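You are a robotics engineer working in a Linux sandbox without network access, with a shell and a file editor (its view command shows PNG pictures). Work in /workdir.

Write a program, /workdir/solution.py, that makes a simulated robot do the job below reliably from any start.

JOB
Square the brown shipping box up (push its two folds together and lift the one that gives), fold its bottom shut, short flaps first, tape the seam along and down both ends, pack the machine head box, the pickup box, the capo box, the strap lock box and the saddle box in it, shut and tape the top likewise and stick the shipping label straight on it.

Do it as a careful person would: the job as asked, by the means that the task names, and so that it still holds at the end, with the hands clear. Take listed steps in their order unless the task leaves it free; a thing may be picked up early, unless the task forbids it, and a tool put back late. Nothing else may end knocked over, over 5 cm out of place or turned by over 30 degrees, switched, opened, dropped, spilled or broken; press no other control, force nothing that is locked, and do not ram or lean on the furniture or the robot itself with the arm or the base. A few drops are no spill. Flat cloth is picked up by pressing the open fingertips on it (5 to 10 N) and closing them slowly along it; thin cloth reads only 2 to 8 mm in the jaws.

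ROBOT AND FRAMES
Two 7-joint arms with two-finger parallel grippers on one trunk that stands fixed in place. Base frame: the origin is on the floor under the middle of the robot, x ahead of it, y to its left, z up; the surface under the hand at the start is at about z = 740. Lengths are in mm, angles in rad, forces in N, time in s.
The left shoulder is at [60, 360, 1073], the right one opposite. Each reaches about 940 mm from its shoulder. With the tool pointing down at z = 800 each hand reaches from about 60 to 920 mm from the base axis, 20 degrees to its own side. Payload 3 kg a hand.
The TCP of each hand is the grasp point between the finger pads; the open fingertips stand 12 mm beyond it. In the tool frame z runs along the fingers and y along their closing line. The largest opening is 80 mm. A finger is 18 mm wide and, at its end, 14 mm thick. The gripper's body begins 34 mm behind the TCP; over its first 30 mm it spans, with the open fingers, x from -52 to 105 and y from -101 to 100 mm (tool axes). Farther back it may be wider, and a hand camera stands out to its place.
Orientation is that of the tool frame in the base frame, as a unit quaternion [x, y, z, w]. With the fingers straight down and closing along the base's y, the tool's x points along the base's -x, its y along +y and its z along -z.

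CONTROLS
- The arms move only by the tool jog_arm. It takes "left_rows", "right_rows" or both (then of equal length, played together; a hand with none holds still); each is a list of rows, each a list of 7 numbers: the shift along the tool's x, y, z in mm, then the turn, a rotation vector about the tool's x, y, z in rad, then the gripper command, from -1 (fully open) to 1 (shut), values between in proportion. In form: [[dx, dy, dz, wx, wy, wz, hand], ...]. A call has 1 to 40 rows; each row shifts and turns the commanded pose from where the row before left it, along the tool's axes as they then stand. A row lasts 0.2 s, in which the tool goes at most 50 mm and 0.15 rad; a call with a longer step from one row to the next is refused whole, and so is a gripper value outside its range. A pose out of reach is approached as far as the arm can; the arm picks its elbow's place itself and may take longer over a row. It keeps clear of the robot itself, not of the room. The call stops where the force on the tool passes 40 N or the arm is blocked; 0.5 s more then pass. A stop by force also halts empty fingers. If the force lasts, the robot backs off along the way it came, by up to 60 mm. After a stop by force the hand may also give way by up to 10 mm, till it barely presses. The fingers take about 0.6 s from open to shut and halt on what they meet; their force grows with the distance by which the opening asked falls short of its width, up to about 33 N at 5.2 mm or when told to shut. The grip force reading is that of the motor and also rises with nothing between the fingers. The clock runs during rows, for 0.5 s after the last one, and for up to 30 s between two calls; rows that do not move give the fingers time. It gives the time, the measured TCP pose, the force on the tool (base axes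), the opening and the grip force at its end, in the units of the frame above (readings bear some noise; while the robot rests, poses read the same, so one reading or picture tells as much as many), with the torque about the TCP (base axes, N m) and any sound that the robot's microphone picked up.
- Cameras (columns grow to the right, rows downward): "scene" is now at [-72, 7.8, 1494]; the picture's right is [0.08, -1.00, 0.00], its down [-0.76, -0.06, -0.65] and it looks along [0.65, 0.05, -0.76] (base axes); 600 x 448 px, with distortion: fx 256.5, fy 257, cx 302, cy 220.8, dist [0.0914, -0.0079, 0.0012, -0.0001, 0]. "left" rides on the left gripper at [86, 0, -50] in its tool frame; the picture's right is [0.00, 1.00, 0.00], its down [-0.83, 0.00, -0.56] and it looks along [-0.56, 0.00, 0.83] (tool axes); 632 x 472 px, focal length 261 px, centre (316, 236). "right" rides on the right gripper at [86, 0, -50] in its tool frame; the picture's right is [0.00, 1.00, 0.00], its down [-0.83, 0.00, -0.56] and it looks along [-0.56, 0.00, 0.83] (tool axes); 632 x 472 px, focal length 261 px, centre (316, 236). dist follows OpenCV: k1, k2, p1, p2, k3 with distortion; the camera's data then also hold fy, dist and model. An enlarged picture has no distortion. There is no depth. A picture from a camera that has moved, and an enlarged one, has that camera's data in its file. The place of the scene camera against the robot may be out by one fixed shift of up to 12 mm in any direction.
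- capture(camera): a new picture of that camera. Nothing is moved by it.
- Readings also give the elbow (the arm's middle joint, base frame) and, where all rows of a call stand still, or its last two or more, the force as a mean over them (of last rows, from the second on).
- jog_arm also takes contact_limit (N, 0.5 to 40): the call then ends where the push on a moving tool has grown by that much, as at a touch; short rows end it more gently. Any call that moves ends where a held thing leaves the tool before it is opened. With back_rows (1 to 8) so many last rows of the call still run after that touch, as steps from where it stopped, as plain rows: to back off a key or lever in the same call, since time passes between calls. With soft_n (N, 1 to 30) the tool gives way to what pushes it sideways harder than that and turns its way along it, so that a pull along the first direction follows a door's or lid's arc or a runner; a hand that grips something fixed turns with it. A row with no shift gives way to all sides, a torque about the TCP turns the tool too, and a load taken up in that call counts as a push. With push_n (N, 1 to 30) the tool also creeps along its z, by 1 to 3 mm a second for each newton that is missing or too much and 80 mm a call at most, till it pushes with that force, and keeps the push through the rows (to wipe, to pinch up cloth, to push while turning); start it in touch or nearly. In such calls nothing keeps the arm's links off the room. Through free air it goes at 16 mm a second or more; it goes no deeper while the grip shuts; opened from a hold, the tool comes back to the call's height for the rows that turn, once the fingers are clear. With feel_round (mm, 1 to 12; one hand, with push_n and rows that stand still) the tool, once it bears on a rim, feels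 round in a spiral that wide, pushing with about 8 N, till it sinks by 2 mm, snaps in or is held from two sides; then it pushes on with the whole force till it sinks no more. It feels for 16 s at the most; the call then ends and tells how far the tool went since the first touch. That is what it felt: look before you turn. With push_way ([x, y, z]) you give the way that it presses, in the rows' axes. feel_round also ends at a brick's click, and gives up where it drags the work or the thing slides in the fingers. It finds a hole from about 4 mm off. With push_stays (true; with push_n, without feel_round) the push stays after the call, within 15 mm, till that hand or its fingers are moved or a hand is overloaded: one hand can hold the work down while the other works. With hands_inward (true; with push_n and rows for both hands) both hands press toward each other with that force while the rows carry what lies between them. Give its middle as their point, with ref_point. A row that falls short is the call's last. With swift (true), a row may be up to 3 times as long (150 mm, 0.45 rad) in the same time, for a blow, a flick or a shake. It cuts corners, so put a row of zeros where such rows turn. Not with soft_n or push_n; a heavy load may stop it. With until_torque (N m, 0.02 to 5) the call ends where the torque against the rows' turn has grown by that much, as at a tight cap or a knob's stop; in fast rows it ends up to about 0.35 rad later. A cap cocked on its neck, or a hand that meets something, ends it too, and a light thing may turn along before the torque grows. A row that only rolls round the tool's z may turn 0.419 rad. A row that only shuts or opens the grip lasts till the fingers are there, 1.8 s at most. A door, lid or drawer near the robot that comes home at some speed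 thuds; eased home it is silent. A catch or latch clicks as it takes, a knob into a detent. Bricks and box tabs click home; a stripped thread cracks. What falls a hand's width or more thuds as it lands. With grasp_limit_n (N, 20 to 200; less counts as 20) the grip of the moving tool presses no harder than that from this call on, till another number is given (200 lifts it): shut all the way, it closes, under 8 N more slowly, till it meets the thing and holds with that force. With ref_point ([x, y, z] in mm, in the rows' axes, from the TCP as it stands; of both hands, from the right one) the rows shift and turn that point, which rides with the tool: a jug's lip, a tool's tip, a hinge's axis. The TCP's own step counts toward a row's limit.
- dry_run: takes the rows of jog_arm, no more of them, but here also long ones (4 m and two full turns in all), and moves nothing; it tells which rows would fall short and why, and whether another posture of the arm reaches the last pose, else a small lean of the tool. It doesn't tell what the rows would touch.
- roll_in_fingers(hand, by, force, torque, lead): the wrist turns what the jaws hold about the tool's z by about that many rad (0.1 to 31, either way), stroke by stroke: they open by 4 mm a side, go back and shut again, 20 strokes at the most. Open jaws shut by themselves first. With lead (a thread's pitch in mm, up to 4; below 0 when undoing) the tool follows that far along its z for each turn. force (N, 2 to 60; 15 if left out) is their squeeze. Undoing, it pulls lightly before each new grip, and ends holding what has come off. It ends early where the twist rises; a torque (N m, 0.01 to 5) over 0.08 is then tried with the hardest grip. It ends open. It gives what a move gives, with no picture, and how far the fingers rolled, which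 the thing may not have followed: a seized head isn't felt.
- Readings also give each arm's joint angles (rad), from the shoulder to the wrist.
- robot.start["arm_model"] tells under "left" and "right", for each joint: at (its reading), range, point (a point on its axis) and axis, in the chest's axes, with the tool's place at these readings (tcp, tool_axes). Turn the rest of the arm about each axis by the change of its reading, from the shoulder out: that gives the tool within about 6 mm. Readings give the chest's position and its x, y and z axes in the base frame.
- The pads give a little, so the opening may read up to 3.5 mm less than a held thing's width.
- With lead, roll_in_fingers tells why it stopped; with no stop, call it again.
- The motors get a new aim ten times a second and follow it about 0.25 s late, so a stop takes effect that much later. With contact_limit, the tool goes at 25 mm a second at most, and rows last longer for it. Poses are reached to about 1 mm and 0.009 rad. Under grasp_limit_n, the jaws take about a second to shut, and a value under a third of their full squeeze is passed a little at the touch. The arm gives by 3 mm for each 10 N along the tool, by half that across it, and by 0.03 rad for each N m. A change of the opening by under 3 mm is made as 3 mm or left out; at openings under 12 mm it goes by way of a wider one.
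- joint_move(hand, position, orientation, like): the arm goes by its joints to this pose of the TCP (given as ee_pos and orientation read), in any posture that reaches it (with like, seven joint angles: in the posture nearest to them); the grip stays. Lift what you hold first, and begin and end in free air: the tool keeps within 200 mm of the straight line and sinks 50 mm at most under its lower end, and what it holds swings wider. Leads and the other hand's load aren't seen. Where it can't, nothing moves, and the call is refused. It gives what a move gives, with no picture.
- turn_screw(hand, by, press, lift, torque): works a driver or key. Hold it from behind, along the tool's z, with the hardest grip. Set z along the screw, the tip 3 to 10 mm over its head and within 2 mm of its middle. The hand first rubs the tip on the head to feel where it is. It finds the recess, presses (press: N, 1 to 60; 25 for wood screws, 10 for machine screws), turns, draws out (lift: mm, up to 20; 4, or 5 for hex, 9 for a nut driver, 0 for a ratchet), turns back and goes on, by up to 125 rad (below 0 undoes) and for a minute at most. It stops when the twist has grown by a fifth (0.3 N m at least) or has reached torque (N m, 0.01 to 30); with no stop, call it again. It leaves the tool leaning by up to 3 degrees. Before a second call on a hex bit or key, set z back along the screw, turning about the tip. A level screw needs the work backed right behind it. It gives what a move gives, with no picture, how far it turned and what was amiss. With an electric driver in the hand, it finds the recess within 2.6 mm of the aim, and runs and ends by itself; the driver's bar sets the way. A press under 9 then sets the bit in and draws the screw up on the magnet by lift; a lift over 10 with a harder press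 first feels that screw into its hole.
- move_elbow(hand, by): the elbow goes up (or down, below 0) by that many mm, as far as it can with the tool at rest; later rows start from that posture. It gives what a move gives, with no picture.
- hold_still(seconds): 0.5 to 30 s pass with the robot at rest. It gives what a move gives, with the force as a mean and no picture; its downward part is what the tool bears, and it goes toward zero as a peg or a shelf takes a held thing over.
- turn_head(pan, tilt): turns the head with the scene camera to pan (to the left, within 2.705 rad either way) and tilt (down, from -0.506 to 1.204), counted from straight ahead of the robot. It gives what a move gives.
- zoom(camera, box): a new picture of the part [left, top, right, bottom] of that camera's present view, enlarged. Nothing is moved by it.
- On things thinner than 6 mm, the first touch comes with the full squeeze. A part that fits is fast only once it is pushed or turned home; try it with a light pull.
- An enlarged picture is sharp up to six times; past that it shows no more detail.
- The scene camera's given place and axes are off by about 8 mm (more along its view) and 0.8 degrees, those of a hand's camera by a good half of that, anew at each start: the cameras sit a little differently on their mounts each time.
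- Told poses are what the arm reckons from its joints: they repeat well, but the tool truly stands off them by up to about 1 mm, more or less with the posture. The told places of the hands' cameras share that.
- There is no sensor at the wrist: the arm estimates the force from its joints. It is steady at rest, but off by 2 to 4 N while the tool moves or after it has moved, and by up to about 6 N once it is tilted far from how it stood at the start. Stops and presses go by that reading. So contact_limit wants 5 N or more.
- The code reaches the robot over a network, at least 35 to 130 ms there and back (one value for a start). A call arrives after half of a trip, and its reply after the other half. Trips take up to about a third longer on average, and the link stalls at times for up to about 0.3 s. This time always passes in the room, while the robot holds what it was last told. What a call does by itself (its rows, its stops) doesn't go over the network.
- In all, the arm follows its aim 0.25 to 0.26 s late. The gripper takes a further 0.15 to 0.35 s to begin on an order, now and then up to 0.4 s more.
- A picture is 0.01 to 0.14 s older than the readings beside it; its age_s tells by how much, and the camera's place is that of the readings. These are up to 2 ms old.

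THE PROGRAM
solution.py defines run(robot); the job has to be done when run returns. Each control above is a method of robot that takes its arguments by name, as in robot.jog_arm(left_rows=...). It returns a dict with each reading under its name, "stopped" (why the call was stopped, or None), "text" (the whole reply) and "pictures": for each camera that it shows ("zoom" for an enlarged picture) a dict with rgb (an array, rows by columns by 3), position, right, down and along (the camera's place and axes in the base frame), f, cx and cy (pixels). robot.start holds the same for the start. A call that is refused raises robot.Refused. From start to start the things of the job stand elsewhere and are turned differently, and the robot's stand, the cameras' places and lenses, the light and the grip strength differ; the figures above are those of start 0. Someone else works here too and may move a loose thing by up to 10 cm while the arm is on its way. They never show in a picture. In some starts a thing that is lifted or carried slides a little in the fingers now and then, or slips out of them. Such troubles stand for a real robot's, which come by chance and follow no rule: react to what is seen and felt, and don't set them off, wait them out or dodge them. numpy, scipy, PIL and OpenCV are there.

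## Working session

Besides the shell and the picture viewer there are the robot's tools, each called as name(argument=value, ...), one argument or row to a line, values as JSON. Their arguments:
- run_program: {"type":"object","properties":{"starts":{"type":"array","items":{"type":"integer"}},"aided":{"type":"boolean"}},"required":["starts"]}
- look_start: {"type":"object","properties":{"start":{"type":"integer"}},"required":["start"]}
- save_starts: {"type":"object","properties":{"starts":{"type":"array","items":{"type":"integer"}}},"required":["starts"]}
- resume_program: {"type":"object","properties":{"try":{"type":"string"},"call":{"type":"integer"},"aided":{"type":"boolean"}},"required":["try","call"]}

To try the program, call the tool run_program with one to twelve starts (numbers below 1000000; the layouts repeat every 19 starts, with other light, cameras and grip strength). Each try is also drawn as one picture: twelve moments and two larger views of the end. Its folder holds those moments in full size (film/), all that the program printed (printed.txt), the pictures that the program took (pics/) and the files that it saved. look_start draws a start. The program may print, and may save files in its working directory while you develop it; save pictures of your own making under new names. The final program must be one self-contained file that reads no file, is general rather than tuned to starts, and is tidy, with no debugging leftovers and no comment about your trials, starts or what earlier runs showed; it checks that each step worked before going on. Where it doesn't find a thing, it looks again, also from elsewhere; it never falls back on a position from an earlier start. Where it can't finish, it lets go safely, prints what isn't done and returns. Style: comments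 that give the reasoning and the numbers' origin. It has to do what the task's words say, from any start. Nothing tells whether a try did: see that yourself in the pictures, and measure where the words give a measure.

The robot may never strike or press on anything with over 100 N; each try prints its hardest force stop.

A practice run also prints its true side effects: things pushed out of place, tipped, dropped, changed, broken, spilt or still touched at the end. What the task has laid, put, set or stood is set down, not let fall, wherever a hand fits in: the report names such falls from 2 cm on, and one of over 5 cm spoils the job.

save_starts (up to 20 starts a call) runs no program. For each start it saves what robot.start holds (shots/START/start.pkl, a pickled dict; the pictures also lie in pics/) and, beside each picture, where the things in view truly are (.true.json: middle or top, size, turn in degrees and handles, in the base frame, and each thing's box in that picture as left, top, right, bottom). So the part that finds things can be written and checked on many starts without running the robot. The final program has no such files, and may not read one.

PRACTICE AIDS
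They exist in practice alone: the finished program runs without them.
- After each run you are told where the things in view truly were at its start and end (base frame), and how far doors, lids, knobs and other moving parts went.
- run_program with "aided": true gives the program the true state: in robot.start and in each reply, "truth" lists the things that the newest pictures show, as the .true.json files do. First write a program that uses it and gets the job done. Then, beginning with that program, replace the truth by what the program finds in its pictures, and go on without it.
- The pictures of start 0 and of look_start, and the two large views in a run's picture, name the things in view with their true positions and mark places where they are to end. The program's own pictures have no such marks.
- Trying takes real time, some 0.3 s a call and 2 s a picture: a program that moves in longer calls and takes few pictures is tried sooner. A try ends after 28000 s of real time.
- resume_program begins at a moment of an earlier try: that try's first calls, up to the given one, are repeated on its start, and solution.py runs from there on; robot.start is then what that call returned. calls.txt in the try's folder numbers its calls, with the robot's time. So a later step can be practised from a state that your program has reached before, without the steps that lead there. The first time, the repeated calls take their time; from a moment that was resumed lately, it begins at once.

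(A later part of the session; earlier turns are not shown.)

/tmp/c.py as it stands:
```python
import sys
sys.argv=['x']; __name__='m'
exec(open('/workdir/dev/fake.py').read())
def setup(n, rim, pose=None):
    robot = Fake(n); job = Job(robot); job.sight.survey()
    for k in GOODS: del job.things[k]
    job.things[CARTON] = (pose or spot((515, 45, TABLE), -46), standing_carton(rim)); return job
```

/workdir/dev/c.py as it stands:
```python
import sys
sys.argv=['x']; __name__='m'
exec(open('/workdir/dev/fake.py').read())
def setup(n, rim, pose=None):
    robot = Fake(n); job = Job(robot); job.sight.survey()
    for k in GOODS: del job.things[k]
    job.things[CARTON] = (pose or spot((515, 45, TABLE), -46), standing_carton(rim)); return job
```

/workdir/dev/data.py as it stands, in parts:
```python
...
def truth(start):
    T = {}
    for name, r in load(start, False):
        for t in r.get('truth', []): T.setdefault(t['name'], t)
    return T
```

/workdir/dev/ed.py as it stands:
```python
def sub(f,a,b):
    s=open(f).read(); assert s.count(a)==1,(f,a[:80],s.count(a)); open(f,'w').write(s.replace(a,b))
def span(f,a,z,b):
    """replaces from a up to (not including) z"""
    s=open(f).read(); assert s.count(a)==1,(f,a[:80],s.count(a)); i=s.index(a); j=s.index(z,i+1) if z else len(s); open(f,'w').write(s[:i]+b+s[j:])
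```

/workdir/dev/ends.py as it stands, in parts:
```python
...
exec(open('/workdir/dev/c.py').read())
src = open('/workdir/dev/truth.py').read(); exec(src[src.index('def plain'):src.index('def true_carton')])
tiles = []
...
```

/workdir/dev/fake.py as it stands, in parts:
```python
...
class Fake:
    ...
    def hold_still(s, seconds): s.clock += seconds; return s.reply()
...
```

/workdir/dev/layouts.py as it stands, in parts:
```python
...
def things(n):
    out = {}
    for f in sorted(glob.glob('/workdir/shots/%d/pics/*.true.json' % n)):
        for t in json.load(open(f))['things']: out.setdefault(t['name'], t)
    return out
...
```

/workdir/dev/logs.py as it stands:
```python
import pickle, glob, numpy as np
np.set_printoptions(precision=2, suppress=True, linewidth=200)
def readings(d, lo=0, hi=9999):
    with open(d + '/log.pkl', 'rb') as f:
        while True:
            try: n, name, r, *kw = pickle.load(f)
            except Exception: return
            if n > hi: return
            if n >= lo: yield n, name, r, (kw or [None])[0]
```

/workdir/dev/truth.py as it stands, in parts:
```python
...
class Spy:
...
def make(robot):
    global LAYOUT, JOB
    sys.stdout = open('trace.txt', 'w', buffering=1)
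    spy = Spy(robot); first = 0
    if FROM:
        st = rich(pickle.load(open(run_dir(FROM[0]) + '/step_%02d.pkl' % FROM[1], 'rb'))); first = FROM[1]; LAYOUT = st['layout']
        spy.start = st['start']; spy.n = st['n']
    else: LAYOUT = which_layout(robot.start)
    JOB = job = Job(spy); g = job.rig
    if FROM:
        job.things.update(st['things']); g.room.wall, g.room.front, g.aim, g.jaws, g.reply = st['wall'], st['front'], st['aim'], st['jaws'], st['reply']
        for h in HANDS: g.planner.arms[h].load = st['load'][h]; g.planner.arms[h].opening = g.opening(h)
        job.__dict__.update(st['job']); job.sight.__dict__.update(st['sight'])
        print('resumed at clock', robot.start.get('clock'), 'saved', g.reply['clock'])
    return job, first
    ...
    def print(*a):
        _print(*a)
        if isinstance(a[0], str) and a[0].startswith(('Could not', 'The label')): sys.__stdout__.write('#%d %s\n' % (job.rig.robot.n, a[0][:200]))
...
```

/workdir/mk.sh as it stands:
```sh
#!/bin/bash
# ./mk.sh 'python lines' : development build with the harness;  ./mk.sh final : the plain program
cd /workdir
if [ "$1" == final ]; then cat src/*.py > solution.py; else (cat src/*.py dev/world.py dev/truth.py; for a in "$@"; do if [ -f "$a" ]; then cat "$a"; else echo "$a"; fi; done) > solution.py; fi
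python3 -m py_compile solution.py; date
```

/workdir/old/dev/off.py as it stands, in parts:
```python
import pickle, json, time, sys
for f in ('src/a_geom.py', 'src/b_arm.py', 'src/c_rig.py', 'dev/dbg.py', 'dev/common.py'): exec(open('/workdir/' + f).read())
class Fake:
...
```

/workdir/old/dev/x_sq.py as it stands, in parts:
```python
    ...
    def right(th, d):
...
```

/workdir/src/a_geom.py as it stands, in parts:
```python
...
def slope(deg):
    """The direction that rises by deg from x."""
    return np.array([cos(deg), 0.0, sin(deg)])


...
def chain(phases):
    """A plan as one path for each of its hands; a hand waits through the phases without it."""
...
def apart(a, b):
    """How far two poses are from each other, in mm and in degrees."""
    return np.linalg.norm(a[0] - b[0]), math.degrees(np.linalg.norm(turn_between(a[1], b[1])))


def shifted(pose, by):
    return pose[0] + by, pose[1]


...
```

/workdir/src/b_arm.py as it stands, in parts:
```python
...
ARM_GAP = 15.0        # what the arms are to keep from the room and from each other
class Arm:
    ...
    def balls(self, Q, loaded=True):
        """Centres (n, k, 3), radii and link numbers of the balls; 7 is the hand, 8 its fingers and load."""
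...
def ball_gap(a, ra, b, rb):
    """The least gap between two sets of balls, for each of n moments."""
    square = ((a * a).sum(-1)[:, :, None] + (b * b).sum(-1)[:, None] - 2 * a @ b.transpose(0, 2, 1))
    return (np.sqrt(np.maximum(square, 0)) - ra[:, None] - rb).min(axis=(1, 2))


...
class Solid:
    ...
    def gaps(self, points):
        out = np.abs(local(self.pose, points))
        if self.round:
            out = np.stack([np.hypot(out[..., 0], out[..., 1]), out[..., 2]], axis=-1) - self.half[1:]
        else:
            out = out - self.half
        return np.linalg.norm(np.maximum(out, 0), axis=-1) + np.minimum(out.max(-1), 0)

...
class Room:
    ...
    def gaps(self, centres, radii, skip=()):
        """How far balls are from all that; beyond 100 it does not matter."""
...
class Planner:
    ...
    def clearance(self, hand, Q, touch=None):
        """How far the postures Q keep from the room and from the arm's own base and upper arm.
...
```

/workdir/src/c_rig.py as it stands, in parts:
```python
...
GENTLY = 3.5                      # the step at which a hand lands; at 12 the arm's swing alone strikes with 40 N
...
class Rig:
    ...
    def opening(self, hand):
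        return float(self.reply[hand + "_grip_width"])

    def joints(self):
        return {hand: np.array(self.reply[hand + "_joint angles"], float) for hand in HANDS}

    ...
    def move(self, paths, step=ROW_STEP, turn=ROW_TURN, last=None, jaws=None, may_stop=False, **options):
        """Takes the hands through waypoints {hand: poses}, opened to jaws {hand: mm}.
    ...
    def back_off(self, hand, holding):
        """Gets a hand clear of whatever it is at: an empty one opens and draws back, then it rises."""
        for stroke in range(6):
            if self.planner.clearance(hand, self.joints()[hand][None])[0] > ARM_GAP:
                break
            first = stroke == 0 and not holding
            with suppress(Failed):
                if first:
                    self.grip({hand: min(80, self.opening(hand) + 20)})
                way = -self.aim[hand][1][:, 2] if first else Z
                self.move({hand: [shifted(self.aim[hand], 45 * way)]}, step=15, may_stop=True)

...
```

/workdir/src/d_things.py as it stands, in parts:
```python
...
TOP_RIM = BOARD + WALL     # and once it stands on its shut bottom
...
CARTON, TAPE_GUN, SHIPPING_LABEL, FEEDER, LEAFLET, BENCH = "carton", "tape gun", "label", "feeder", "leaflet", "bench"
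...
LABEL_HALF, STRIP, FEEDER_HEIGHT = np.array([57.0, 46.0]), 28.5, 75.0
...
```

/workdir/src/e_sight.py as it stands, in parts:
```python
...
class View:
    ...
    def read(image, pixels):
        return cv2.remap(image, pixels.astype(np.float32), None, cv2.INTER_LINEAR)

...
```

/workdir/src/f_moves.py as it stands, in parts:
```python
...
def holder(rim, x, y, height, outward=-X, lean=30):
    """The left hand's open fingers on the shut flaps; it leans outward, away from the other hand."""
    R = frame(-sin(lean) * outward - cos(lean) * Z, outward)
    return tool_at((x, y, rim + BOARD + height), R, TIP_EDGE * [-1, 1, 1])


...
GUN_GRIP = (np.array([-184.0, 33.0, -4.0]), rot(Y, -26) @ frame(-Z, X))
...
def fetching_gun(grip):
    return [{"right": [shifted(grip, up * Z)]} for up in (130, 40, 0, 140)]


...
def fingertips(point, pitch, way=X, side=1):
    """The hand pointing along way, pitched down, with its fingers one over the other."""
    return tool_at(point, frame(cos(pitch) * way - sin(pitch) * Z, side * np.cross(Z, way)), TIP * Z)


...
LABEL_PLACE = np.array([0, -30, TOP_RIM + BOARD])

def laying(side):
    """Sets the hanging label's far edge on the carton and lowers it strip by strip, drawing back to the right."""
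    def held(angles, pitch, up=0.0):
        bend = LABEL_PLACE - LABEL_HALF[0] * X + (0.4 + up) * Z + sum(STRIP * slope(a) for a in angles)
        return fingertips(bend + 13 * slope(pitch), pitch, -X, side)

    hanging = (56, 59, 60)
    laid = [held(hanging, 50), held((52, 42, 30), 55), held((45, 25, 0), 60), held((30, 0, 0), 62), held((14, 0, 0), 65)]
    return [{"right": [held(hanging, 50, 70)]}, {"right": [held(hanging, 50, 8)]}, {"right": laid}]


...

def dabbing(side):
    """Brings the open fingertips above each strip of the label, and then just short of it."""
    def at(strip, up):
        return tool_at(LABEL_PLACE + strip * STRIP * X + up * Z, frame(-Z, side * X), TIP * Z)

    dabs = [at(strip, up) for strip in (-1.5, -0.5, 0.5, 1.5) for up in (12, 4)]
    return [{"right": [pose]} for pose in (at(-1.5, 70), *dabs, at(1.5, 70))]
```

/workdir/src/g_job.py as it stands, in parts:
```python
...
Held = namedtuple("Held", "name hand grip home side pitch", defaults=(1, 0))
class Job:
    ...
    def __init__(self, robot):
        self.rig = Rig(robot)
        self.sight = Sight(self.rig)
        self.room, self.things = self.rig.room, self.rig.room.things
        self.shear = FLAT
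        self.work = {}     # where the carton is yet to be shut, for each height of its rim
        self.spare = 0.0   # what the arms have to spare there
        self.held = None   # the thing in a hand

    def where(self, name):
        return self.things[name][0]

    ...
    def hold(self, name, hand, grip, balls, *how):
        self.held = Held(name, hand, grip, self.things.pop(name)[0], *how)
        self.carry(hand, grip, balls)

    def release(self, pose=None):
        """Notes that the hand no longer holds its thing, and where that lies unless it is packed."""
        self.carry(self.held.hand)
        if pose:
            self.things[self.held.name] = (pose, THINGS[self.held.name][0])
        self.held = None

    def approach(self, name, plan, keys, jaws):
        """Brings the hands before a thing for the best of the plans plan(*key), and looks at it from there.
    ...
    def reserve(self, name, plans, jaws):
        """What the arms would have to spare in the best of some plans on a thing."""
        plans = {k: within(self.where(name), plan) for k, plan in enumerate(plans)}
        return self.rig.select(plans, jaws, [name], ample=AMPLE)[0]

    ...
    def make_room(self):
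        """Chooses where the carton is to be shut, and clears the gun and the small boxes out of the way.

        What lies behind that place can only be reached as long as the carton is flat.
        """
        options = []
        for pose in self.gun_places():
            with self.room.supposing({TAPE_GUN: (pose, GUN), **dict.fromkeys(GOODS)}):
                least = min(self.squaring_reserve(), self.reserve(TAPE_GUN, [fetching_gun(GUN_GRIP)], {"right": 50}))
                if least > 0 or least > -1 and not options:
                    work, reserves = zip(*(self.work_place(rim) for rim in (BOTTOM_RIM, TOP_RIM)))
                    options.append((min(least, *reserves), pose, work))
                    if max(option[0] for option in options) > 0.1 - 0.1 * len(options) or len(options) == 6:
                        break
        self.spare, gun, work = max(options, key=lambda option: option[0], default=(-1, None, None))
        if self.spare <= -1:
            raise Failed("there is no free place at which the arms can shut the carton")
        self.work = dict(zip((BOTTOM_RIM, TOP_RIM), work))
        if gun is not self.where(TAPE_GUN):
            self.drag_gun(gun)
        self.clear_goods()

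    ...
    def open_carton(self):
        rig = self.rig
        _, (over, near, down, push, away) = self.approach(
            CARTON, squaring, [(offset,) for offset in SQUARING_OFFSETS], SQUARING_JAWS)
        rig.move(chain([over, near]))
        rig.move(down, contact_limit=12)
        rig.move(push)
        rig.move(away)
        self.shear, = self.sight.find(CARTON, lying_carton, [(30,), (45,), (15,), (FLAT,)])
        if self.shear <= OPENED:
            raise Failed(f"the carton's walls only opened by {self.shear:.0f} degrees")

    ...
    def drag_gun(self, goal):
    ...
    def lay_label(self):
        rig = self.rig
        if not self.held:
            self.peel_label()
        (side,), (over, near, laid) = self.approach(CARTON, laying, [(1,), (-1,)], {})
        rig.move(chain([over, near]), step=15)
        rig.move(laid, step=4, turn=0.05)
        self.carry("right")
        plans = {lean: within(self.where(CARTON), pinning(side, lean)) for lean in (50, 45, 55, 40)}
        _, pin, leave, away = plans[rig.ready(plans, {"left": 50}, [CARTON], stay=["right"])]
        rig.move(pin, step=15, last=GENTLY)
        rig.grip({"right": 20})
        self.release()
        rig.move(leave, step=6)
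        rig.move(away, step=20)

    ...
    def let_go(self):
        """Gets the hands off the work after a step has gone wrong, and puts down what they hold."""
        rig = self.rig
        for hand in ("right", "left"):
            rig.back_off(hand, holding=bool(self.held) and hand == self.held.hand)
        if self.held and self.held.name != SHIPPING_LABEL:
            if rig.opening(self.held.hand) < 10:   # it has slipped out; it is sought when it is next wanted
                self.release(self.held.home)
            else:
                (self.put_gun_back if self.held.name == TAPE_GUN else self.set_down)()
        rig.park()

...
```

```bash
cd /workdir; sed -n '/look #289/,$p' runs/086_start68/trace.txt | uniq -c | cut -c1-160 | head -40; cat > /tmp/a.py <<'EOF'
exec(open('/workdir/dev/logs.py').read())
for n, name, r, kw in readings('runs/086_start68', 289, 312):
    print(n, name, 'REF' if isinstance(r, str) else np.array(r.get('right_joint angles', [])), 'like', np.array(kw['like']) if kw and 'like' in kw else '', np.array(kw.get('position', [])) if kw else '')
EOF
python3 /tmp/a.py
```

```text
      1    look #289 tape gun s share 0.90 of 880 moved [-28.6 -28.1] 2.0  no truth  1s
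      1    plan () -0.0
     15    REFUSED joint_move it found no way there; nothing moved
      1    plan () 0.0
      1    posture off by 0.22
     15    REFUSED joint_move it found no way there; nothing moved
      1    plan () -0.2
      1    555 #339 key = self.ready({key: within(befo r F[0.7 0.8 0.4] d[ 0.4 -0.5 -0.1] w50.2
      1    look #342 tape gun slr share 0.88 of 2095 moved [-0.3 -1.7] -0.1  ERR [-0.4 -0.5] -0.3  3s
      1    557 #343 move(chain([over, near]))          r F[ 0.  -1.4  1.1] d[-0.1  0.6 -0.2] w50.2
      1    559 #344 move(down, contact_limit=12)       r F[-2.  -0.9  4.9] d[-0.9  0.2  1.1] w50.2
      1    561 #345 if not take({"right": HANDLE_WIDTH r F[-2.   0.6  3.4] d[-0.7 -0.1  0.8] w22.1
      1    564 #346 move(lift, step=20)                r F[-0.7  0.6 -3.5] d[-0.3 -0.2 -0.2] w22.1
      1    plan (0, 40) 0.5
      2    REFUSED joint_move it found no way there; nothing moved
      1    look #357 carton sl share 0.87 of 1636 moved [1.7 1.5] -0.2  ERR [0.2 0.3] -0.1 BOX [455.0, -18.0, 877.0] y-46.0 t90 bbf:90.3 fbf:90.2 lbf:90 lw:89.6
      1    held #360 tape gun shift [-1.4  0.  -2.2] turn [-0.   0.6 -0. ] ERR [-1.6  0.3  0.8]
      1    589 #361 move(chain([over, down]), step=12, l F[ 0.2 -0.4 24.7] d[ 0.7 -0.4  7.7] w80.1 | r F[0.3 2.  0. ] d[0.1 0.3 0.1] w22.1
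      1    590 #362 go(1, 10)                          l F[-0.1 -0.3 24.5] d[ 0.7 -0.4  7.7] w80.1 | r F[1.7 1.9 1.6] d[ 0.1 -0.3 -0.9] w22.1
      1    591 #363 feel(-X, 4.5, 6 + WALL_GIVE)       l F[ 0.1 -0.3 24.6] d[ 0.7 -0.4  7.7] w80.1 | r F[0.5 1.  0.9] d[-0.1  0.  -0.6] w22.1
      1    592 #364 feel(-X, 4.5, 6 + WALL_GIVE)       l F[ 0.2 -0.4 24.5] d[ 0.7 -0.4  7.7] w80.1 | r F[1.1 1.1 0.5] d[-0.2 -0.   0.3] w22.1
      1    593 #365 feel(-X, 4.5, 6 + WALL_GIVE)       l F[ 0.2 -0.4 24.6] d[ 0.7 -0.4  7.7] w80.1 | r F[1.5 1.7 0.5] d[-0.2 -0.1 -0.2] w22.1
      1    594 #366 feel(-X, 4.5, 6 + WALL_GIVE)       l F[ 0.3 -0.5 24.6] d[ 0.7 -0.4  7.7] w80.1 | r F[-0.6  2.   1.3] d[ 0.4  0.  -0.4] w22.1
      1    595 #367 feel(-X, 4.5, 6 + WALL_GIVE)       l F[ 0.3 -0.5 24.6] d[ 0.7 -0.3  7.7] w80.1 | r F[-0.9  1.2 -0.5] d[ 0.2 -0.4 -0.2] w22.1
      1    596 #368 feel(-X, 4.5, 6 + WALL_GIVE)       l F[-0.2 -0.3 24.6] d[ 0.8 -0.3  7.7] w80.1 | r F[2.  0.5 0.5] d[ 0.9 -0.7 -0.2] w22.1
      1    597 #369 feel(-X, 4.5, 6 + WALL_GIVE)       l F[ 0.1 -0.1 24.3] d[ 0.8 -0.3  7.7] w80.1 | r F[ 0.7 -0.7  0.6] d[ 1.3 -0.9  0.1] w22.1
      1    598 #370 feel(-X, 4.5, 6 + WALL_GIVE)       l F[ 0.  -0.1 24.6] d[ 0.8 -0.3  7.7] w80.1 | r F[ 1.9 -1.   1.3] d[ 1.1 -1.3  0.4] w22.1
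      1    599 #371 feel(-X, 4.5, 6 + WALL_GIVE)       l F[ 0.1 -0.1 24.7] d[ 0.8 -0.3  7.7] w80.1 | r F[ 3.  -1.   1.2] d[ 1.6 -1.6  0. ] w22.1
      1    600 #372 feel(-X, 4.5, 6 + WALL_GIVE)       l F[ 0.1 -0.3 24.7] d[ 0.8 -0.3  7.7] w80.1 | r F[ 3.  -0.9  0.6] d[ 1.9 -1.8  0.5] w22.4
      1    602 #373 feel(-X, 4.5, 6 + WALL_GIVE)       l F[ 0.3 -0.1 24.5] d[ 0.8 -0.3  7.7] w80.1 | r F[ 3.4 -2.5  1.9] d[ 1.7 -1.6  0.3] w22.6
      1    NOTE #374 jog_arm ['heard: rip']
      1    611 #375 laid = {"near end": go(2, 5)}      l F[ 0.8 -0.6 24.7] d[ 1.  -0.1  7.7] w80.1 | r F[-0.1  1.4 -1.8] d[-0.1 -0.4 -0.1] w22.1
      1    612 #376 feel(-Z, 10, 4 + TOP_GIVE)         l F[ 0.5 -0.4 24.8] d[ 1.  -0.1  7.7] w80.1 | r F[ 0.6  1.8 -1.6] d[-0.3 -0.3 -0.1] w22.1
      1    613 #377 feel(-Z, 10, 4 + TOP_GIVE)         l F[ 0.6 -0.5 24.8] d[ 1.  -0.1  7.7] w80.1 | r F[-0.5  2.4  0.3] d[-0.5 -0.3  0.2] w22.1
      1    NOTE #378 jog_arm ['heard: rip']
      1    614 #378 feel(-Z, 10, 4 + TOP_GIVE)         l F[ 1.  -0.5 24.4] d[ 1.  -0.1  7.7] w80.1 | r F[0.  1.5 7.3] d[-0.9 -0.4  2.9] w22.1
      1    615 #379 feel(-Z, 10, 4 + TOP_GIVE)         l F[ 1.8 -0.5 24. ] d[ 1.  -0.1  7.7] w80.1 | r F[-0.8  0.2 13.7] d[-0.6 -0.7  4.3] w22.1
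      1    NOTE #380 jog_arm ['heard: rip, rip']
      1    617 #380 go(3, 6)                           l F[ 0.8 -0.5 24.2] d[ 0.9 -0.1  7.7] w80.1 | r F[ 0.7  0.7 14.7] d[ 0.2 -1.2  4.6] w22.1
      1    619 #381 move({"left": over["left"]}, step= l F[ 0.3  0.8 -0.4] d[-0.8  0.4  0.6] w80.1 | r F[-0.3  0.  13.3] d[ 0.1 -1.   4.5] w22.1
289 zoom [] like  []
290 joint_move [ 0.39 -0.91 -0.68  2.79 -0.89  1.06 -1.14] like [ 0.42 -0.93 -0.7   2.78 -0.91  1.09 -1.12] [ 393.5  -498.97 1056.58]
291 joint_move REF like [ 1.31 -0.76 -1.39  2.92 -1.81  0.62 -1.76] [ 406.53 -266.84  895.  ]
292 joint_move [ 0.81 -0.79 -1.    2.86 -1.32  0.79 -1.47] like [ 0.85 -0.83 -1.04  2.85 -1.35  0.84 -1.45] [ 441.37 -400.18  974.82]
293 joint_move REF like [ 1.31 -0.76 -1.39  2.92 -1.81  0.62 -1.76] [ 406.53 -266.84  895.  ]
294 joint_move REF like [ 1.06 -0.77 -1.2   2.89 -1.56  0.71 -1.61] [ 435.56 -334.06  934.23]
295 joint_move [ 1.07 -0.74 -1.48  2.46 -1.15  1.1  -1.68] like [ 1.08 -0.79 -1.47  2.45 -1.18  1.14 -1.66] [ 466.11 -578.69  938.42]
296 joint_move REF like [ 1.31 -0.76 -1.39  2.92 -1.81  0.62 -1.76] [ 406.53 -266.84  895.  ]
297 joint_move [ 1.18 -0.69 -1.43  2.69 -1.46  0.81 -1.72] like [ 1.19 -0.75 -1.44  2.69 -1.48  0.86 -1.72] [ 478.51 -429.92  912.78]
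298 joint_move REF like [ 1.31 -0.76 -1.39  2.92 -1.81  0.62 -1.76] [ 406.53 -266.84  895.  ]
299 joint_move [ 1.24 -0.66 -1.4   2.8  -1.62  0.66 -1.72] like [ 1.25 -0.72 -1.41  2.8  -1.63  0.71 -1.74] [ 453.16 -346.56  901.56]
300 joint_move REF like [ 1.31 -0.76 -1.39  2.92 -1.81  0.62 -1.76] [ 406.53 -266.84  895.  ]
301 joint_move [ 1.19 -0.7  -1.52  2.81 -1.62  0.51 -1.68] like [ 1.19 -0.75 -1.52  2.82 -1.63  0.55 -1.68] [ 445.66 -358.87  891.64]
302 joint_move REF like [ 1.31 -0.76 -1.39  2.92 -1.81  0.62 -1.76] [ 406.53 -266.84  895.  ]
303 joint_move REF like [ 1.25 -0.73 -1.46  2.87 -1.71  0.56 -1.72] [ 427.81 -309.68  892.64]
304 joint_move REF like [ 1.22 -0.71 -1.49  2.84 -1.66  0.53 -1.7 ] [ 437.35 -333.23  891.96]
305 joint_move [ 1.16 -0.57 -1.52  2.7  -1.61  0.38 -1.57] like [ 1.16 -0.61 -1.52  2.7  -1.63  0.42 -1.57] [ 492.16 -405.55  918.61]
306 joint_move REF like [ 1.31 -0.76 -1.39  2.92 -1.81  0.62 -1.76] [ 406.53 -266.84  895.  ]
307 joint_move [ 1.23 -0.6  -1.44  2.81 -1.7   0.45 -1.65] like [ 1.24 -0.66 -1.46  2.81 -1.71  0.5  -1.66] [ 452.51 -329.14  902.68]
308 joint_move REF like [ 1.31 -0.76 -1.39  2.92 -1.81  0.62 -1.76] [ 406.53 -266.84  895.  ]
309 joint_move REF like [ 1.27 -0.68 -1.42  2.86 -1.75  0.54 -1.71] [ 429.74 -296.66  897.33]
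310 joint_move [ 1.19 -0.6  -1.41  2.75 -1.75  0.32 -1.74] like [ 1.19 -0.57 -1.4   2.74 -1.76  0.3  -1.71] [ 484.12 -326.04  941.57]
311 joint_move REF like [ 1.31 -0.76 -1.39  2.92 -1.81  0.62 -1.76] [ 406.53 -266.84  895.  ]
312 joint_move [ 1.24 -0.62 -1.38  2.83 -1.78  0.42 -1.72] like [ 1.25 -0.68 -1.4   2.83 -1.78  0.47 -1.75] [ 446.71 -294.48  915.74]
```

```bash
cd /workdir; cat > /tmp/a.py <<'EOF'
exec(open('/workdir/dev/c.py').read())
exec(open('/workdir/dev/logs.py').read())
job = setup(0, TOP_RIM); g = job.rig
print({h: (a.low, a.high) for h, a in g.planner.arms.items()})
rows = []
for d in sorted(glob.glob('runs/0[89]*')):
    for n, name, r, kw in readings(d):
        if name == 'joint_move' and kw:
            a = g.planner.arms[kw['hand']]; q = np.array(kw['like']); m = np.minimum(q - a.low, a.high - q)
            c, rad, link = a.balls(q[None]); own = min(ball_gap(c[:, np.isin(link, i)], rad[np.isin(link, i)], c[:, np.isin(link, j)], rad[np.isin(link, j)])[0] for i, j in (([5,6,7,8],[0,1]), ([7,8],[2,3])))
            rows.append((isinstance(r, str), kw['hand'], q, m, own, d[5:], n))
ref = [r for r in rows if r[0]]; ok = [r for r in rows if not r[0]]
print(len(ref), len(ok))
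print('ok: least margins per joint', np.min([r[3] for r in ok], 0), 'max q4', np.sort([r[2][3] for r in ok])[-12:])
seen = []
for r in ref:
    if any(np.abs(r[2] - s).max() < 0.15 for s in seen): continue
    seen.append(r[2]); print(r[5], r[6], r[1], r[2], 'joint', r[3].argmin(), r[3].min().round(2), 'own %.0f' % r[4])
EOF
python3 /tmp/a.py
```

```text
{'left': (array([-2.86, -1.73, -2.86,  0.1 , -2.86, -0.58, -3.65]), array([2.86, 1.73, 2.86, 3.04, 2.86, 3.12, 2.08])), 'right': (array([-2.86, -1.73, -2.86,  0.1 , -2.86, -0.58, -3.65]), array([2.86, 1.73, 2.86, 3.04, 2.86, 3.12, 2.08]))}
150 1425
ok: least margins per joint [0.2  0.12 0.23 0.12 0.12 0.12 0.12] max q4 [2.87 2.87 2.87 2.89 2.89 2.91 2.91 2.91 2.91 2.91 2.92 2.92]
086_start58 200 right [-0.82  0.32  1.04  2.18 -2.21 -0.33  0.5 ] joint 5 0.24 own 236
086_start58 236 right [ 1.14  0.15 -1.06  2.6  -1.88 -0.19 -0.03] joint 5 0.38 own 160
086_start58 265 right [-0.99  0.52  1.19  2.33 -1.8  -0.02 -0.23] joint 5 0.55 own 228
086_start58 316 right [ 1.92  0.44 -1.9   2.81 -1.94 -0.34 -0.81] joint 3 0.23 own 65
086_start58 436 right [ 1.18  0.8   0.05  1.43  0.07  0.66 -0.36] joint 1 0.93 own 338
086_start58 621 right [-0.7   0.48  0.97  1.85 -2.03 -0.33  0.64] joint 5 0.24 own 315
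086_start61 174 right [-0.74  1.02  1.02  1.57 -2.38 -0.41  1.77] joint 5 0.16 own 306
086_start61 567 right [-0.74  1.14  1.02  1.63 -1.96 -0.35  1.2 ] joint 5 0.23 own 313
086_start65 217 right [-0.78 -0.26  0.9   2.76 -2.25 -0.2  -0.73] joint 3 0.28 own 67
086_start65 247 right [-0.94  0.27  1.15  2.41 -1.98  0.02 -0.28] joint 5 0.59 own 192
086_start65 328 right [-0.72  0.32  0.88  2.25 -2.1  -0.31  0.33] joint 5 0.27 own 228
086_start65 329 right [-0.71  0.02  0.86  2.51 -2.15 -0.25 -0.22] joint 5 0.32 own 152
086_start65 368 right [-0.78  0.14  0.96  2.27 -2.13 -0.3   0.46] joint 5 0.27 own 218
086_start66 174 right [ 1.25 -0.58 -1.38  2.9  -1.8   0.36 -1.92] joint 3 0.13 own 72
086_start66 185 right [ 0.6  -0.73 -1.34  2.88 -1.42  0.52 -2.2 ] joint 3 0.16 own 81
086_start66 192 right [ 0.98 -0.64 -1.33  2.88 -1.56  0.36 -2.  ] joint 3 0.16 own 80
086_start66 194 right [ 0.8  -0.74 -1.32  2.87 -1.38  0.34 -2.22] joint 3 0.17 own 84
086_start66 202 right [-1.86  0.72  1.71  2.92 -1.81  0.49 -1.97] joint 3 0.12 own 67
086_start66 211 right [-1.88  0.75  1.62  2.85 -1.88  0.53 -1.81] joint 3 0.19 own 87
086_start66 212 right [-1.59  1.    1.93  2.86 -1.51  0.92 -1.8 ] joint 3 0.18 own 90
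086_start66 213 right [-1.75  0.89  1.73  2.82 -1.73  0.75 -1.73] joint 3 0.22 own 98
086_start66 220 right [-1.72  0.73  1.66  2.84 -1.87  0.65 -1.9 ] joint 3 0.2 own 90
086_start66 579 right [-0.8   1.16  1.07  1.61 -2.09 -0.34  1.52] joint 5 0.24 own 314
086_start68 291 right [ 1.31 -0.76 -1.39  2.92 -1.81  0.62 -1.76] joint 3 0.12 own 67
086_start68 294 right [ 1.06 -0.77 -1.2   2.89 -1.56  0.71 -1.61] joint 3 0.15 own 81
086_start68 318 right [-1.58  0.44  1.33  2.91 -1.86  0.51 -1.68] joint 3 0.13 own 71
086_start68 321 right [-1.4   0.33  1.24  2.88 -1.86  0.45 -1.57] joint 3 0.16 own 76
086_start68 322 right [-1.74  0.48  1.48  2.89 -1.57  0.68 -1.62] joint 3 0.15 own 75
086_start68 327 right [-1.85  0.65  1.79  2.91 -1.79  0.53 -1.73] joint 3 0.13 own 70
086_start68 331 right [-2.01  0.37  2.42  2.91 -2.15  0.19 -1.75] joint 3 0.13 own 88
086_start68 332 right [-1.85  0.39  2.06  2.87 -2.11  0.23 -1.71] joint 3 0.17 own 78
086_start68 333 right [-1.77  0.4   1.88  2.85 -2.1   0.25 -1.7 ] joint 3 0.19 own 75
086_start68 334 right [-1.6   0.54  2.31  2.91 -1.81  0.68 -1.76] joint 3 0.13 own 92
086_start68 335 right [-1.64  0.47  2.    2.87 -1.95  0.48 -1.72] joint 3 0.17 own 89
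086_start68 348 right [-0.73  0.51  1.03  2.06 -1.87 -0.12 -0.35] joint 5 0.45 own 295
086_start68 351 right [-1.05  1.51  1.42  1.99 -1.38  0.2   0.32] joint 1 0.22 own 345
086_start69 246 right [ 2.2   0.37 -2.04  2.78 -2.02 -0.26 -0.81] joint 3 0.26 own 72
086_start69 391 right [-1.29  0.66 -2.43  0.44 -2.49  2.4   0.94] joint 3 0.34 own 152
086_start69 392 right [-1.65  0.27 -2.45  0.55 -2.18  2.2   1.01] joint 2 0.41 own 177
086_start69 396 right [-0.5   0.22 -2.15  1.24 -2.36  1.73  1.09] joint 4 0.5 own 234
086_start69 402 right [ 1.07 -0.65 -1.59  2.85 -2.09  0.39  1.38] joint 3 0.18 own 67
086_start69 418 right [ 0.87 -1.1  -1.26  2.92 -1.99  0.44  1.22] joint 3 0.12 own 70
086_start69 419 right [ 0.97 -0.87 -1.43  2.86 -2.05  0.44  1.28] joint 3 0.17 own 75
086_start69 422 right [ 1.1  -0.84 -1.66  2.85 -2.12  0.48  1.36] joint 3 0.18 own 68
086_start69 595 right [-0.85 -0.07  1.06  2.5  -1.93 -0.17 -0.14] joint 5 0.4 own 164
086_start69 598 right [-0.81  0.57  1.03  2.1  -2.   -0.25  0.56] joint 5 0.33 own 271
086_start70 542 right [-0.71  1.12  1.22  1.75 -1.92 -0.16  0.59] joint 5 0.41 own 328
087_start65 199 right [ 2.37 -0.12 -2.29  2.14 -2.41 -0.07  0.37] joint 4 0.46 own 247
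087_start65 234 right [ 2.42  0.15 -2.05  2.2  -2.23 -0.12 -0.22] joint 0 0.44 own 231
087_start65 269 right [ 2.2  -0.47 -2.08  1.88 -2.33 -0.42  0.69] joint 5 0.16 own 304
087_start65 318 right [ 2.34  0.24 -2.2   2.73 -2.29 -0.19 -0.69] joint 3 0.31 own 72
088_start65 183 right [-0.8   0.11  0.86  2.23 -2.07 -0.09 -0.34] joint 5 0.49 own 242
090_start68 199 right [-1.54  1.1   1.62  2.82 -1.86  1.02 -1.73] joint 3 0.21 own 96
090_start68 209 right [-1.45  0.78  2.19  2.9  -2.21  0.88 -1.15] joint 3 0.14 own 89
090_start68 210 right [-1.52  0.95  1.96  2.86 -2.07  0.81 -1.35] joint 3 0.18 own 90
090_start68 212 right [-1.45  1.03  1.74  2.83 -2.01  0.8  -1.58] joint 3 0.2 own 93
```

```bash
cd /workdir; PYTHONPATH=dev python3 - <<'EOF'
from ed import *
span('src/f_moves.py', 'def laying(side):', 'def dabbing(side):', '''def laying(side, lean):
    """Sets the hanging label's far edge on the carton and lowers it strip by strip, drawing back to the right.

    The glue holds on to the lower finger, so the left hand pins the far strip while the right one leaves.
    """
    def held(angles, pitch, up=0.0):
        bend = LABEL_PLACE - LABEL_HALF[0] * X + (0.4 + up) * Z + sum(STRIP * slope(a) for a in angles)
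        return fingertips(bend + 13 * slope(pitch), pitch, -X, side)

    def pin(height, back=0.0):
        return holder(TOP_RIM, -46 - back, LABEL_PLACE[1], height, lean=lean)

    hanging = (56, 59, 60)
    laid = [held(hanging, 50), held((52, 42, 30), 55), held((45, 25, 0), 60), held((30, 0, 0), 62), held((14, 0, 0), 65)]
    return [{"left": [pin(70, 110)], "right": [held(hanging, 50, 70)]}, {"right": [held(hanging, 50, 8)]}, {"right": laid},
            {"left": [pin(40, 25), pin(10), pin(-5)]},
            {"right": [shifted(laid[-1], by) for by in (8 * X - 3 * Z, 35 * X + 3 * Z, 60 * X + 70 * Z)]},
            {"left": [pin(70)]}]


''')
span('src/g_job.py', '        (side,), (over, near, laid) = self.approach(CARTON, laying', '        rig.move(pin, step=15, last=GENTLY)', '''        keys = [(side, lean) for lean in (50, 45, 55, 40) for side in (1, -1)]
        _, (over, near, laid, pin, leave, away) = self.approach(CARTON, laying, keys, {"left": 50})
        rig.move(chain([over, near]), step=15)
        rig.move(laid, step=4, turn=0.05)
''')
sub('src/c_rig.py', '''            if self.planner.clearance(hand, self.joints()[hand][None])[0] > ARM_GAP:
                break''', '''            centres, radii, link = self.planner.arms[hand].balls(self.joints()[hand][None])
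            if self.room.gaps(centres[:, link > 4], radii[link > 4]).min() > ARM_GAP:
                break''')
sub('src/g_job.py', '''        rig = self.rig
        for hand in ("right", "left"):
            rig.back_off(''', '''        rig = self.rig
        rig.reply = rig.robot.hold_still(seconds=1)   # emptied jaws take a moment to shut
        if self.held and self.held.name != SHIPPING_LABEL and rig.opening(self.held.hand) < 10:
            self.dropped[self.held.name] = self.held.home
            self.release(self.held.home)   # it is sought when it is next wanted
        for hand in ("right", "left"):
            rig.back_off(''')
sub('src/g_job.py', '''        if self.held and self.held.name != SHIPPING_LABEL:
            if rig.opening(self.held.hand) < 10:   # it has slipped out; it is sought when it is next wanted
                self.release(self.held.home)
            else:
                (self.put_gun_back if self.held.name == TAPE_GUN else self.set_down)()
''', '''        if self.held and self.held.name != SHIPPING_LABEL:
            (self.put_gun_back if self.held.name == TAPE_GUN else self.set_down)()
''')
sub('src/g_job.py', '''        self.held = None   # the thing in a hand
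''', '''        self.held = None   # the thing in a hand
        self.dropped = {}  # where those things belong that have slipped out of one
''')
sub('src/g_job.py', '''        self.held = Held(name, hand, grip, self.things.pop(name)[0], *how)
''', '''        self.held = Held(name, hand, grip, self.dropped.pop(name, self.things.pop(name)[0]), *how)
''')
sub('src/g_job.py', '''        rig = self.rig
        _, (over, near, down, lift) = self.approach(TAPE_GUN, lambda: fetching_gun(GUN_GRIP), [()], {"right": 50})
''', '''        rig = self.rig
        strayed = apart(self.where(TAPE_GUN), self.gun_place)[0] > 15
        if strayed and self.reserve(TAPE_GUN, [fetching_gun(GUN_GRIP)], {"right": 50}) < 0.1:
            self.drag_gun(self.gun_place)
        _, (over, near, down, lift) = self.approach(TAPE_GUN, lambda: fetching_gun(GUN_GRIP), [()], {"right": 50})
''')
sub('src/g_job.py', '''        self.spare, gun, work = max(''', '''        self.spare, self.gun_place, work = max(''')
sub('src/g_job.py', '''        if gun is not self.where(TAPE_GUN):
            self.drag_gun(gun)''', '''        if self.gun_place is not self.where(TAPE_GUN):
            self.drag_gun(self.gun_place)''')
sub('src/g_job.py', '''        self.spare = 0.0   # what the arms have to spare there
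''', '''        self.spare = 0.0   # what the arms have to spare there
        self.gun_place = None   # where the gun is within reach and out of the way
''')
EOF
grep -n "hold_still\|def __getattr__\|def jog_arm" dev/fake.py; grep -n "pinning" src/* dev/*.py; (timeout 570 python3 dev/fake.py 0,1,2,3 > /tmp/f1.txt 2>&1 &  timeout 570 python3 dev/fake.py 4,5,6,7 > /tmp/f2.txt 2>&1; wait); cat /tmp/f1.txt /tmp/f2.txt | cut -c1-400
```

```text
17:    def jog_arm(s, **kw):
32:    def hold_still(s, seconds): s.clock += seconds; return s.reply()
L0 [1 W(515,45,-46)n1:0.3 W(515,45,-46)n1:0.5 <gun [ -1. -38.] 0>] [6 0.2#1 0.3#4] [9 0.5#4] [10 0.3#1 -0.3#3] [11 -0.2#4] [16 0.3#3] clock 756 cpu 47 
L1 [1 W(491,69,-43)n7:-0.0 W(515,45,-46)n2:0.1 W(515,45,-46)n8:-0.0 W(515,45,-46)n1:0.5] [2 1.2#1] [6 0.1 0.2#1 0.2#0 0.1] [7 -0.0#2] [9 0.5#4] [10 0.4#6 <pick r -> 500,-370> 1.5#2] [11 0.9#72 1.5#8 <capo l -> 660,420> -0.2#5] [15 0.2 0.2] [16 0.3#7] clock 789 cpu 129 [('make_room>work_place>reserve_at', 56)]
L2 [1 W(467,93,-40)n13:-0.2 W(467,69,-40)n5:0.5 W(491,45,-43)n8:-0.0 W(515,45,-46)n1:0.5 <gun [ -3. -38.] 0>] [3 1.5#2] [6 0.5#2] [7 -0.0#0] [9 0.5#4] [10 0.7#1 -0.2#2] [11 -0.2#5] [16 0.3#7] clock 753 cpu 158 [('make_room>work_place>reserve_at', 120)]
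L3 [1 W(515,45,-46)n1:0.3 W(515,45,-46)n1:0.5] [6 0.3#1] [9 0.3#4] [10 -0.3#3] [11 0.7#5 <capo l -> 520,380> -0.2#5] [13 0.8#15 1.1#2 <sadd r -> 520,-370> 1.5#2] [16 0.4#2] clock 796 cpu 48 
L4 [1 W(515,45,-46)n1:0.3 W(515,45,-46)n1:0.5] [6 0.2#1 0.3#0] [9 0.4#4] [10 1.2#1 -0.3#3] [11 -0.2#5] [16 0.3#6] clock 734 cpu 41 
L5 [1 W(491,69,-43)n7:-0.0 W(515,69,-46)n3:0.4 W(515,45,-46)n1:0.4 W(515,45,-46)n1:0.5 1.5#6 <gun [ 26. -28.] 0>] [6 0.3#1] [9 1.5#1 0.5#4] [10 1.5#6 <pick r -> 500,-330> 1.5#2] [11 -0.2#5] [12 0.3#28 <stra l -> 520,380>] [16 0.3#2] clock 803 cpu 60 [('make_room>work_place>reserve_at', 22)]
L6 [1 W(515,45,-46)n1:0.5 W(515,45,-46)n1:0.5] [6 0.3#1] [9 0.5#4] [10 -0.0#2] [11 -0.2#4] [13 0.4#24 0.5#1 <sadd l -> 520,380>] [16 0.3#7] clock 786 cpu 44 
L7 [1 W(515,45,-46)n1:0.3 W(515,45,-46)n1:0.5 1.3#4 <sadd l -> 520,360>] [6 0.3#1] [9 0.6#4] [10 -0.3#3] [11 -0.2#5] [16 0.3#6] clock 752 cpu 51 
```

```bash
cd /workdir; python3 - <<'EOF'
s=open('dev/truth.py').read()
s=s.replace("        print('resumed at clock'","        if job.gun_place is None: job.gun_place = job.where(TAPE_GUN)\n        print('resumed at clock'")
open('dev/truth.py','w').write(s)
EOF
(timeout 1500 python3 dev/fake.py 8,9,10,11,12 > /tmp/f1.txt 2>&1 &  timeout 1500 python3 dev/fake.py 13,14,15,16,17,18 > /tmp/f2.txt 2>&1; wait); cat /tmp/f1.txt /tmp/f2.txt | cut -c1-440
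```

```text
L8 [1 W(515,45,-46)n7:-0.0 W(515,45,-46)n1:0.2 W(515,45,-46)n3:0.1 W(515,45,-46)n1:0.2 <gun [-26. -28.] 0>] [6 0.2 0.1#1 0.1#0 0.2] [7 0.1#0] [9 0.4#5] [10 1.3#16 <pick l -> 600,420> -0.0#2] [11 -0.2#5] [12 0.3#1] [15 0.2 0.2] [16 0.3#2] clock 783 cpu 105 [('make_room>work_place>reserve_at', 46)]
L9 [1 W(515,45,-46)n4:0.1 W(515,45,-46)n4:0.1 <sadd l -> 560,420>] [2 0.4#2] [6 0.1 0.1#1 0.1#0 0.1] [7 0.3#0] [9 0.3#5] [10 1.3#14 1.5#1 <pick r -> 540,-370> 1.5#2] [11 -0.2#5] [15 0.0 0.1] [16 0.3#7] clock 802 cpu 85 
L10 [1 W(515,45,-46)n1:0.2 W(515,45,-46)n1:0.5] [6 0.3#4] [9 0.4#4] [10 -0.1#2] [11 1.5#8 <capo l -> 520,380> -0.2#5] [13 1.0#13 <sadd l -> 520,380>] [16 0.3#2] clock 788 cpu 56 
L11 [1 W(491,69,-43)n7:0.0 W(515,45,-46)n1:0.5 0.4#8 <gun [-24. -29.] -18> 1.1#32 <sadd l -> 600,400>] [2 0.5#2] [6 -0.1#0 0.3#1] [7 0.0#2] [9 0.6#4] [10 0.5#1 -0.3#3] [11 -0.2#5] [16 0.2#1 0.4#2] clock 783 cpu 134 [('make_room>work_place>reserve_at', 45)]
L12 [1 W(515,69,-42)n9:-0.1 W(515,45,-46)n7:-0.0 W(491,45,-43)n7:-0.0 W(515,45,-46)n1:0.4 <gun [ -2. -38.] 0> <sadd l -> 600,340>] [2 0.2#2] [7 -0.0#0] [9 1.3#28 0.7#14 <mach l -> 380,320> 0.3#5] [10 0.6#18 0.5#5 <pick r -> 440,-410> 1.5#2] [11 -0.2#5] [12 0.3#16 <stra l -> 500,420>] [16 0.3#7] clock 880 cpu 152 [('make_room>work_place>reserve_at', 67)]
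L13 [1 W(515,45,-46)n1:0.2 W(515,45,-46)n1:0.5] [2 1.5#1] [6 0.3#4] [9 1.3#44 1.0#1 <mach l -> 540,380> 0.4#4] [10 1.1#4 <pick l -> 520,380> -0.1#2] [11 -0.2#5] [13 0.7#9 <sadd l -> 520,380>] [16 0.3#2] clock 801 cpu 70 
L14 [1 W(515,45,-46)n1:0.2 W(515,45,-46)n1:0.5] [6 0.1#4] [9 0.6#4] [10 -0.3#3] [11 -0.2#5] [12 0.8#1] [13 0.6#32 <sadd l -> 520,380>] [16 0.3#7] clock 754 cpu 48 
L15 [1 W(515,45,-46)n1:0.4 W(515,45,-46)n1:0.5 <stra l -> 720,300>] [2 0.9#1] [6 0.4#1] [9 0.6#4] [10 -0.3#3] [11 -0.2#4] [13 1.5#8 <sadd l -> 520,380>] [16 0.3#6] clock 789 cpu 66 
L16 [1 W(611,69,-56)n10:0.3 W(587,69,-53)n4:0.1] [3 0.9#12] [6 0.2#1 0.3#0] [7 0.3#1] [9 0.4#4] [10 -0.0#2] [11 0.7#100 1.1#1 <capo l -> 540,380> -0.2#5] [14 0.1#0] clock 762 cpu 83 [('make_room>work_place>reserve_at', 32)]
L17 [1 W(515,45,-46)n7:-0.0 W(515,45,-46)n1:0.2 W(515,45,-46)n3:0.1 W(515,45,-46)n1:0.5 <gun [ 28. -26.] 0> 0.9#15 <stra l -> 540,340>] [6 0.3#1] [7 0.1#0] [9 0.6#56 0.6#5 <mach l -> 520,460> 0.6#4] [10 -0.3#3] [11 -0.2#5] [16 0.3#6] clock 817 cpu 109 [('make_room>work_place>reserve_at', 47)]
L18 [1 W(587,45,-53)n1:0.3 W(587,45,-53)n1:0.2 0.8#8 0.9#4 0.4#17 <sadd l -> 840,440>] [2 0.8#1] [6 0.3#4 0.3#0] [9 0.5#4] [10 -0.1#3] [11 0.3#1 -0.2#4] [14 0.2#1] clock 775 cpu 64 
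```

```bash
cd /workdir; pgrep -fa fake.py
./mk.sh; grep -c "def laying" solution.py
```

```text
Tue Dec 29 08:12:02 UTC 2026
1
```

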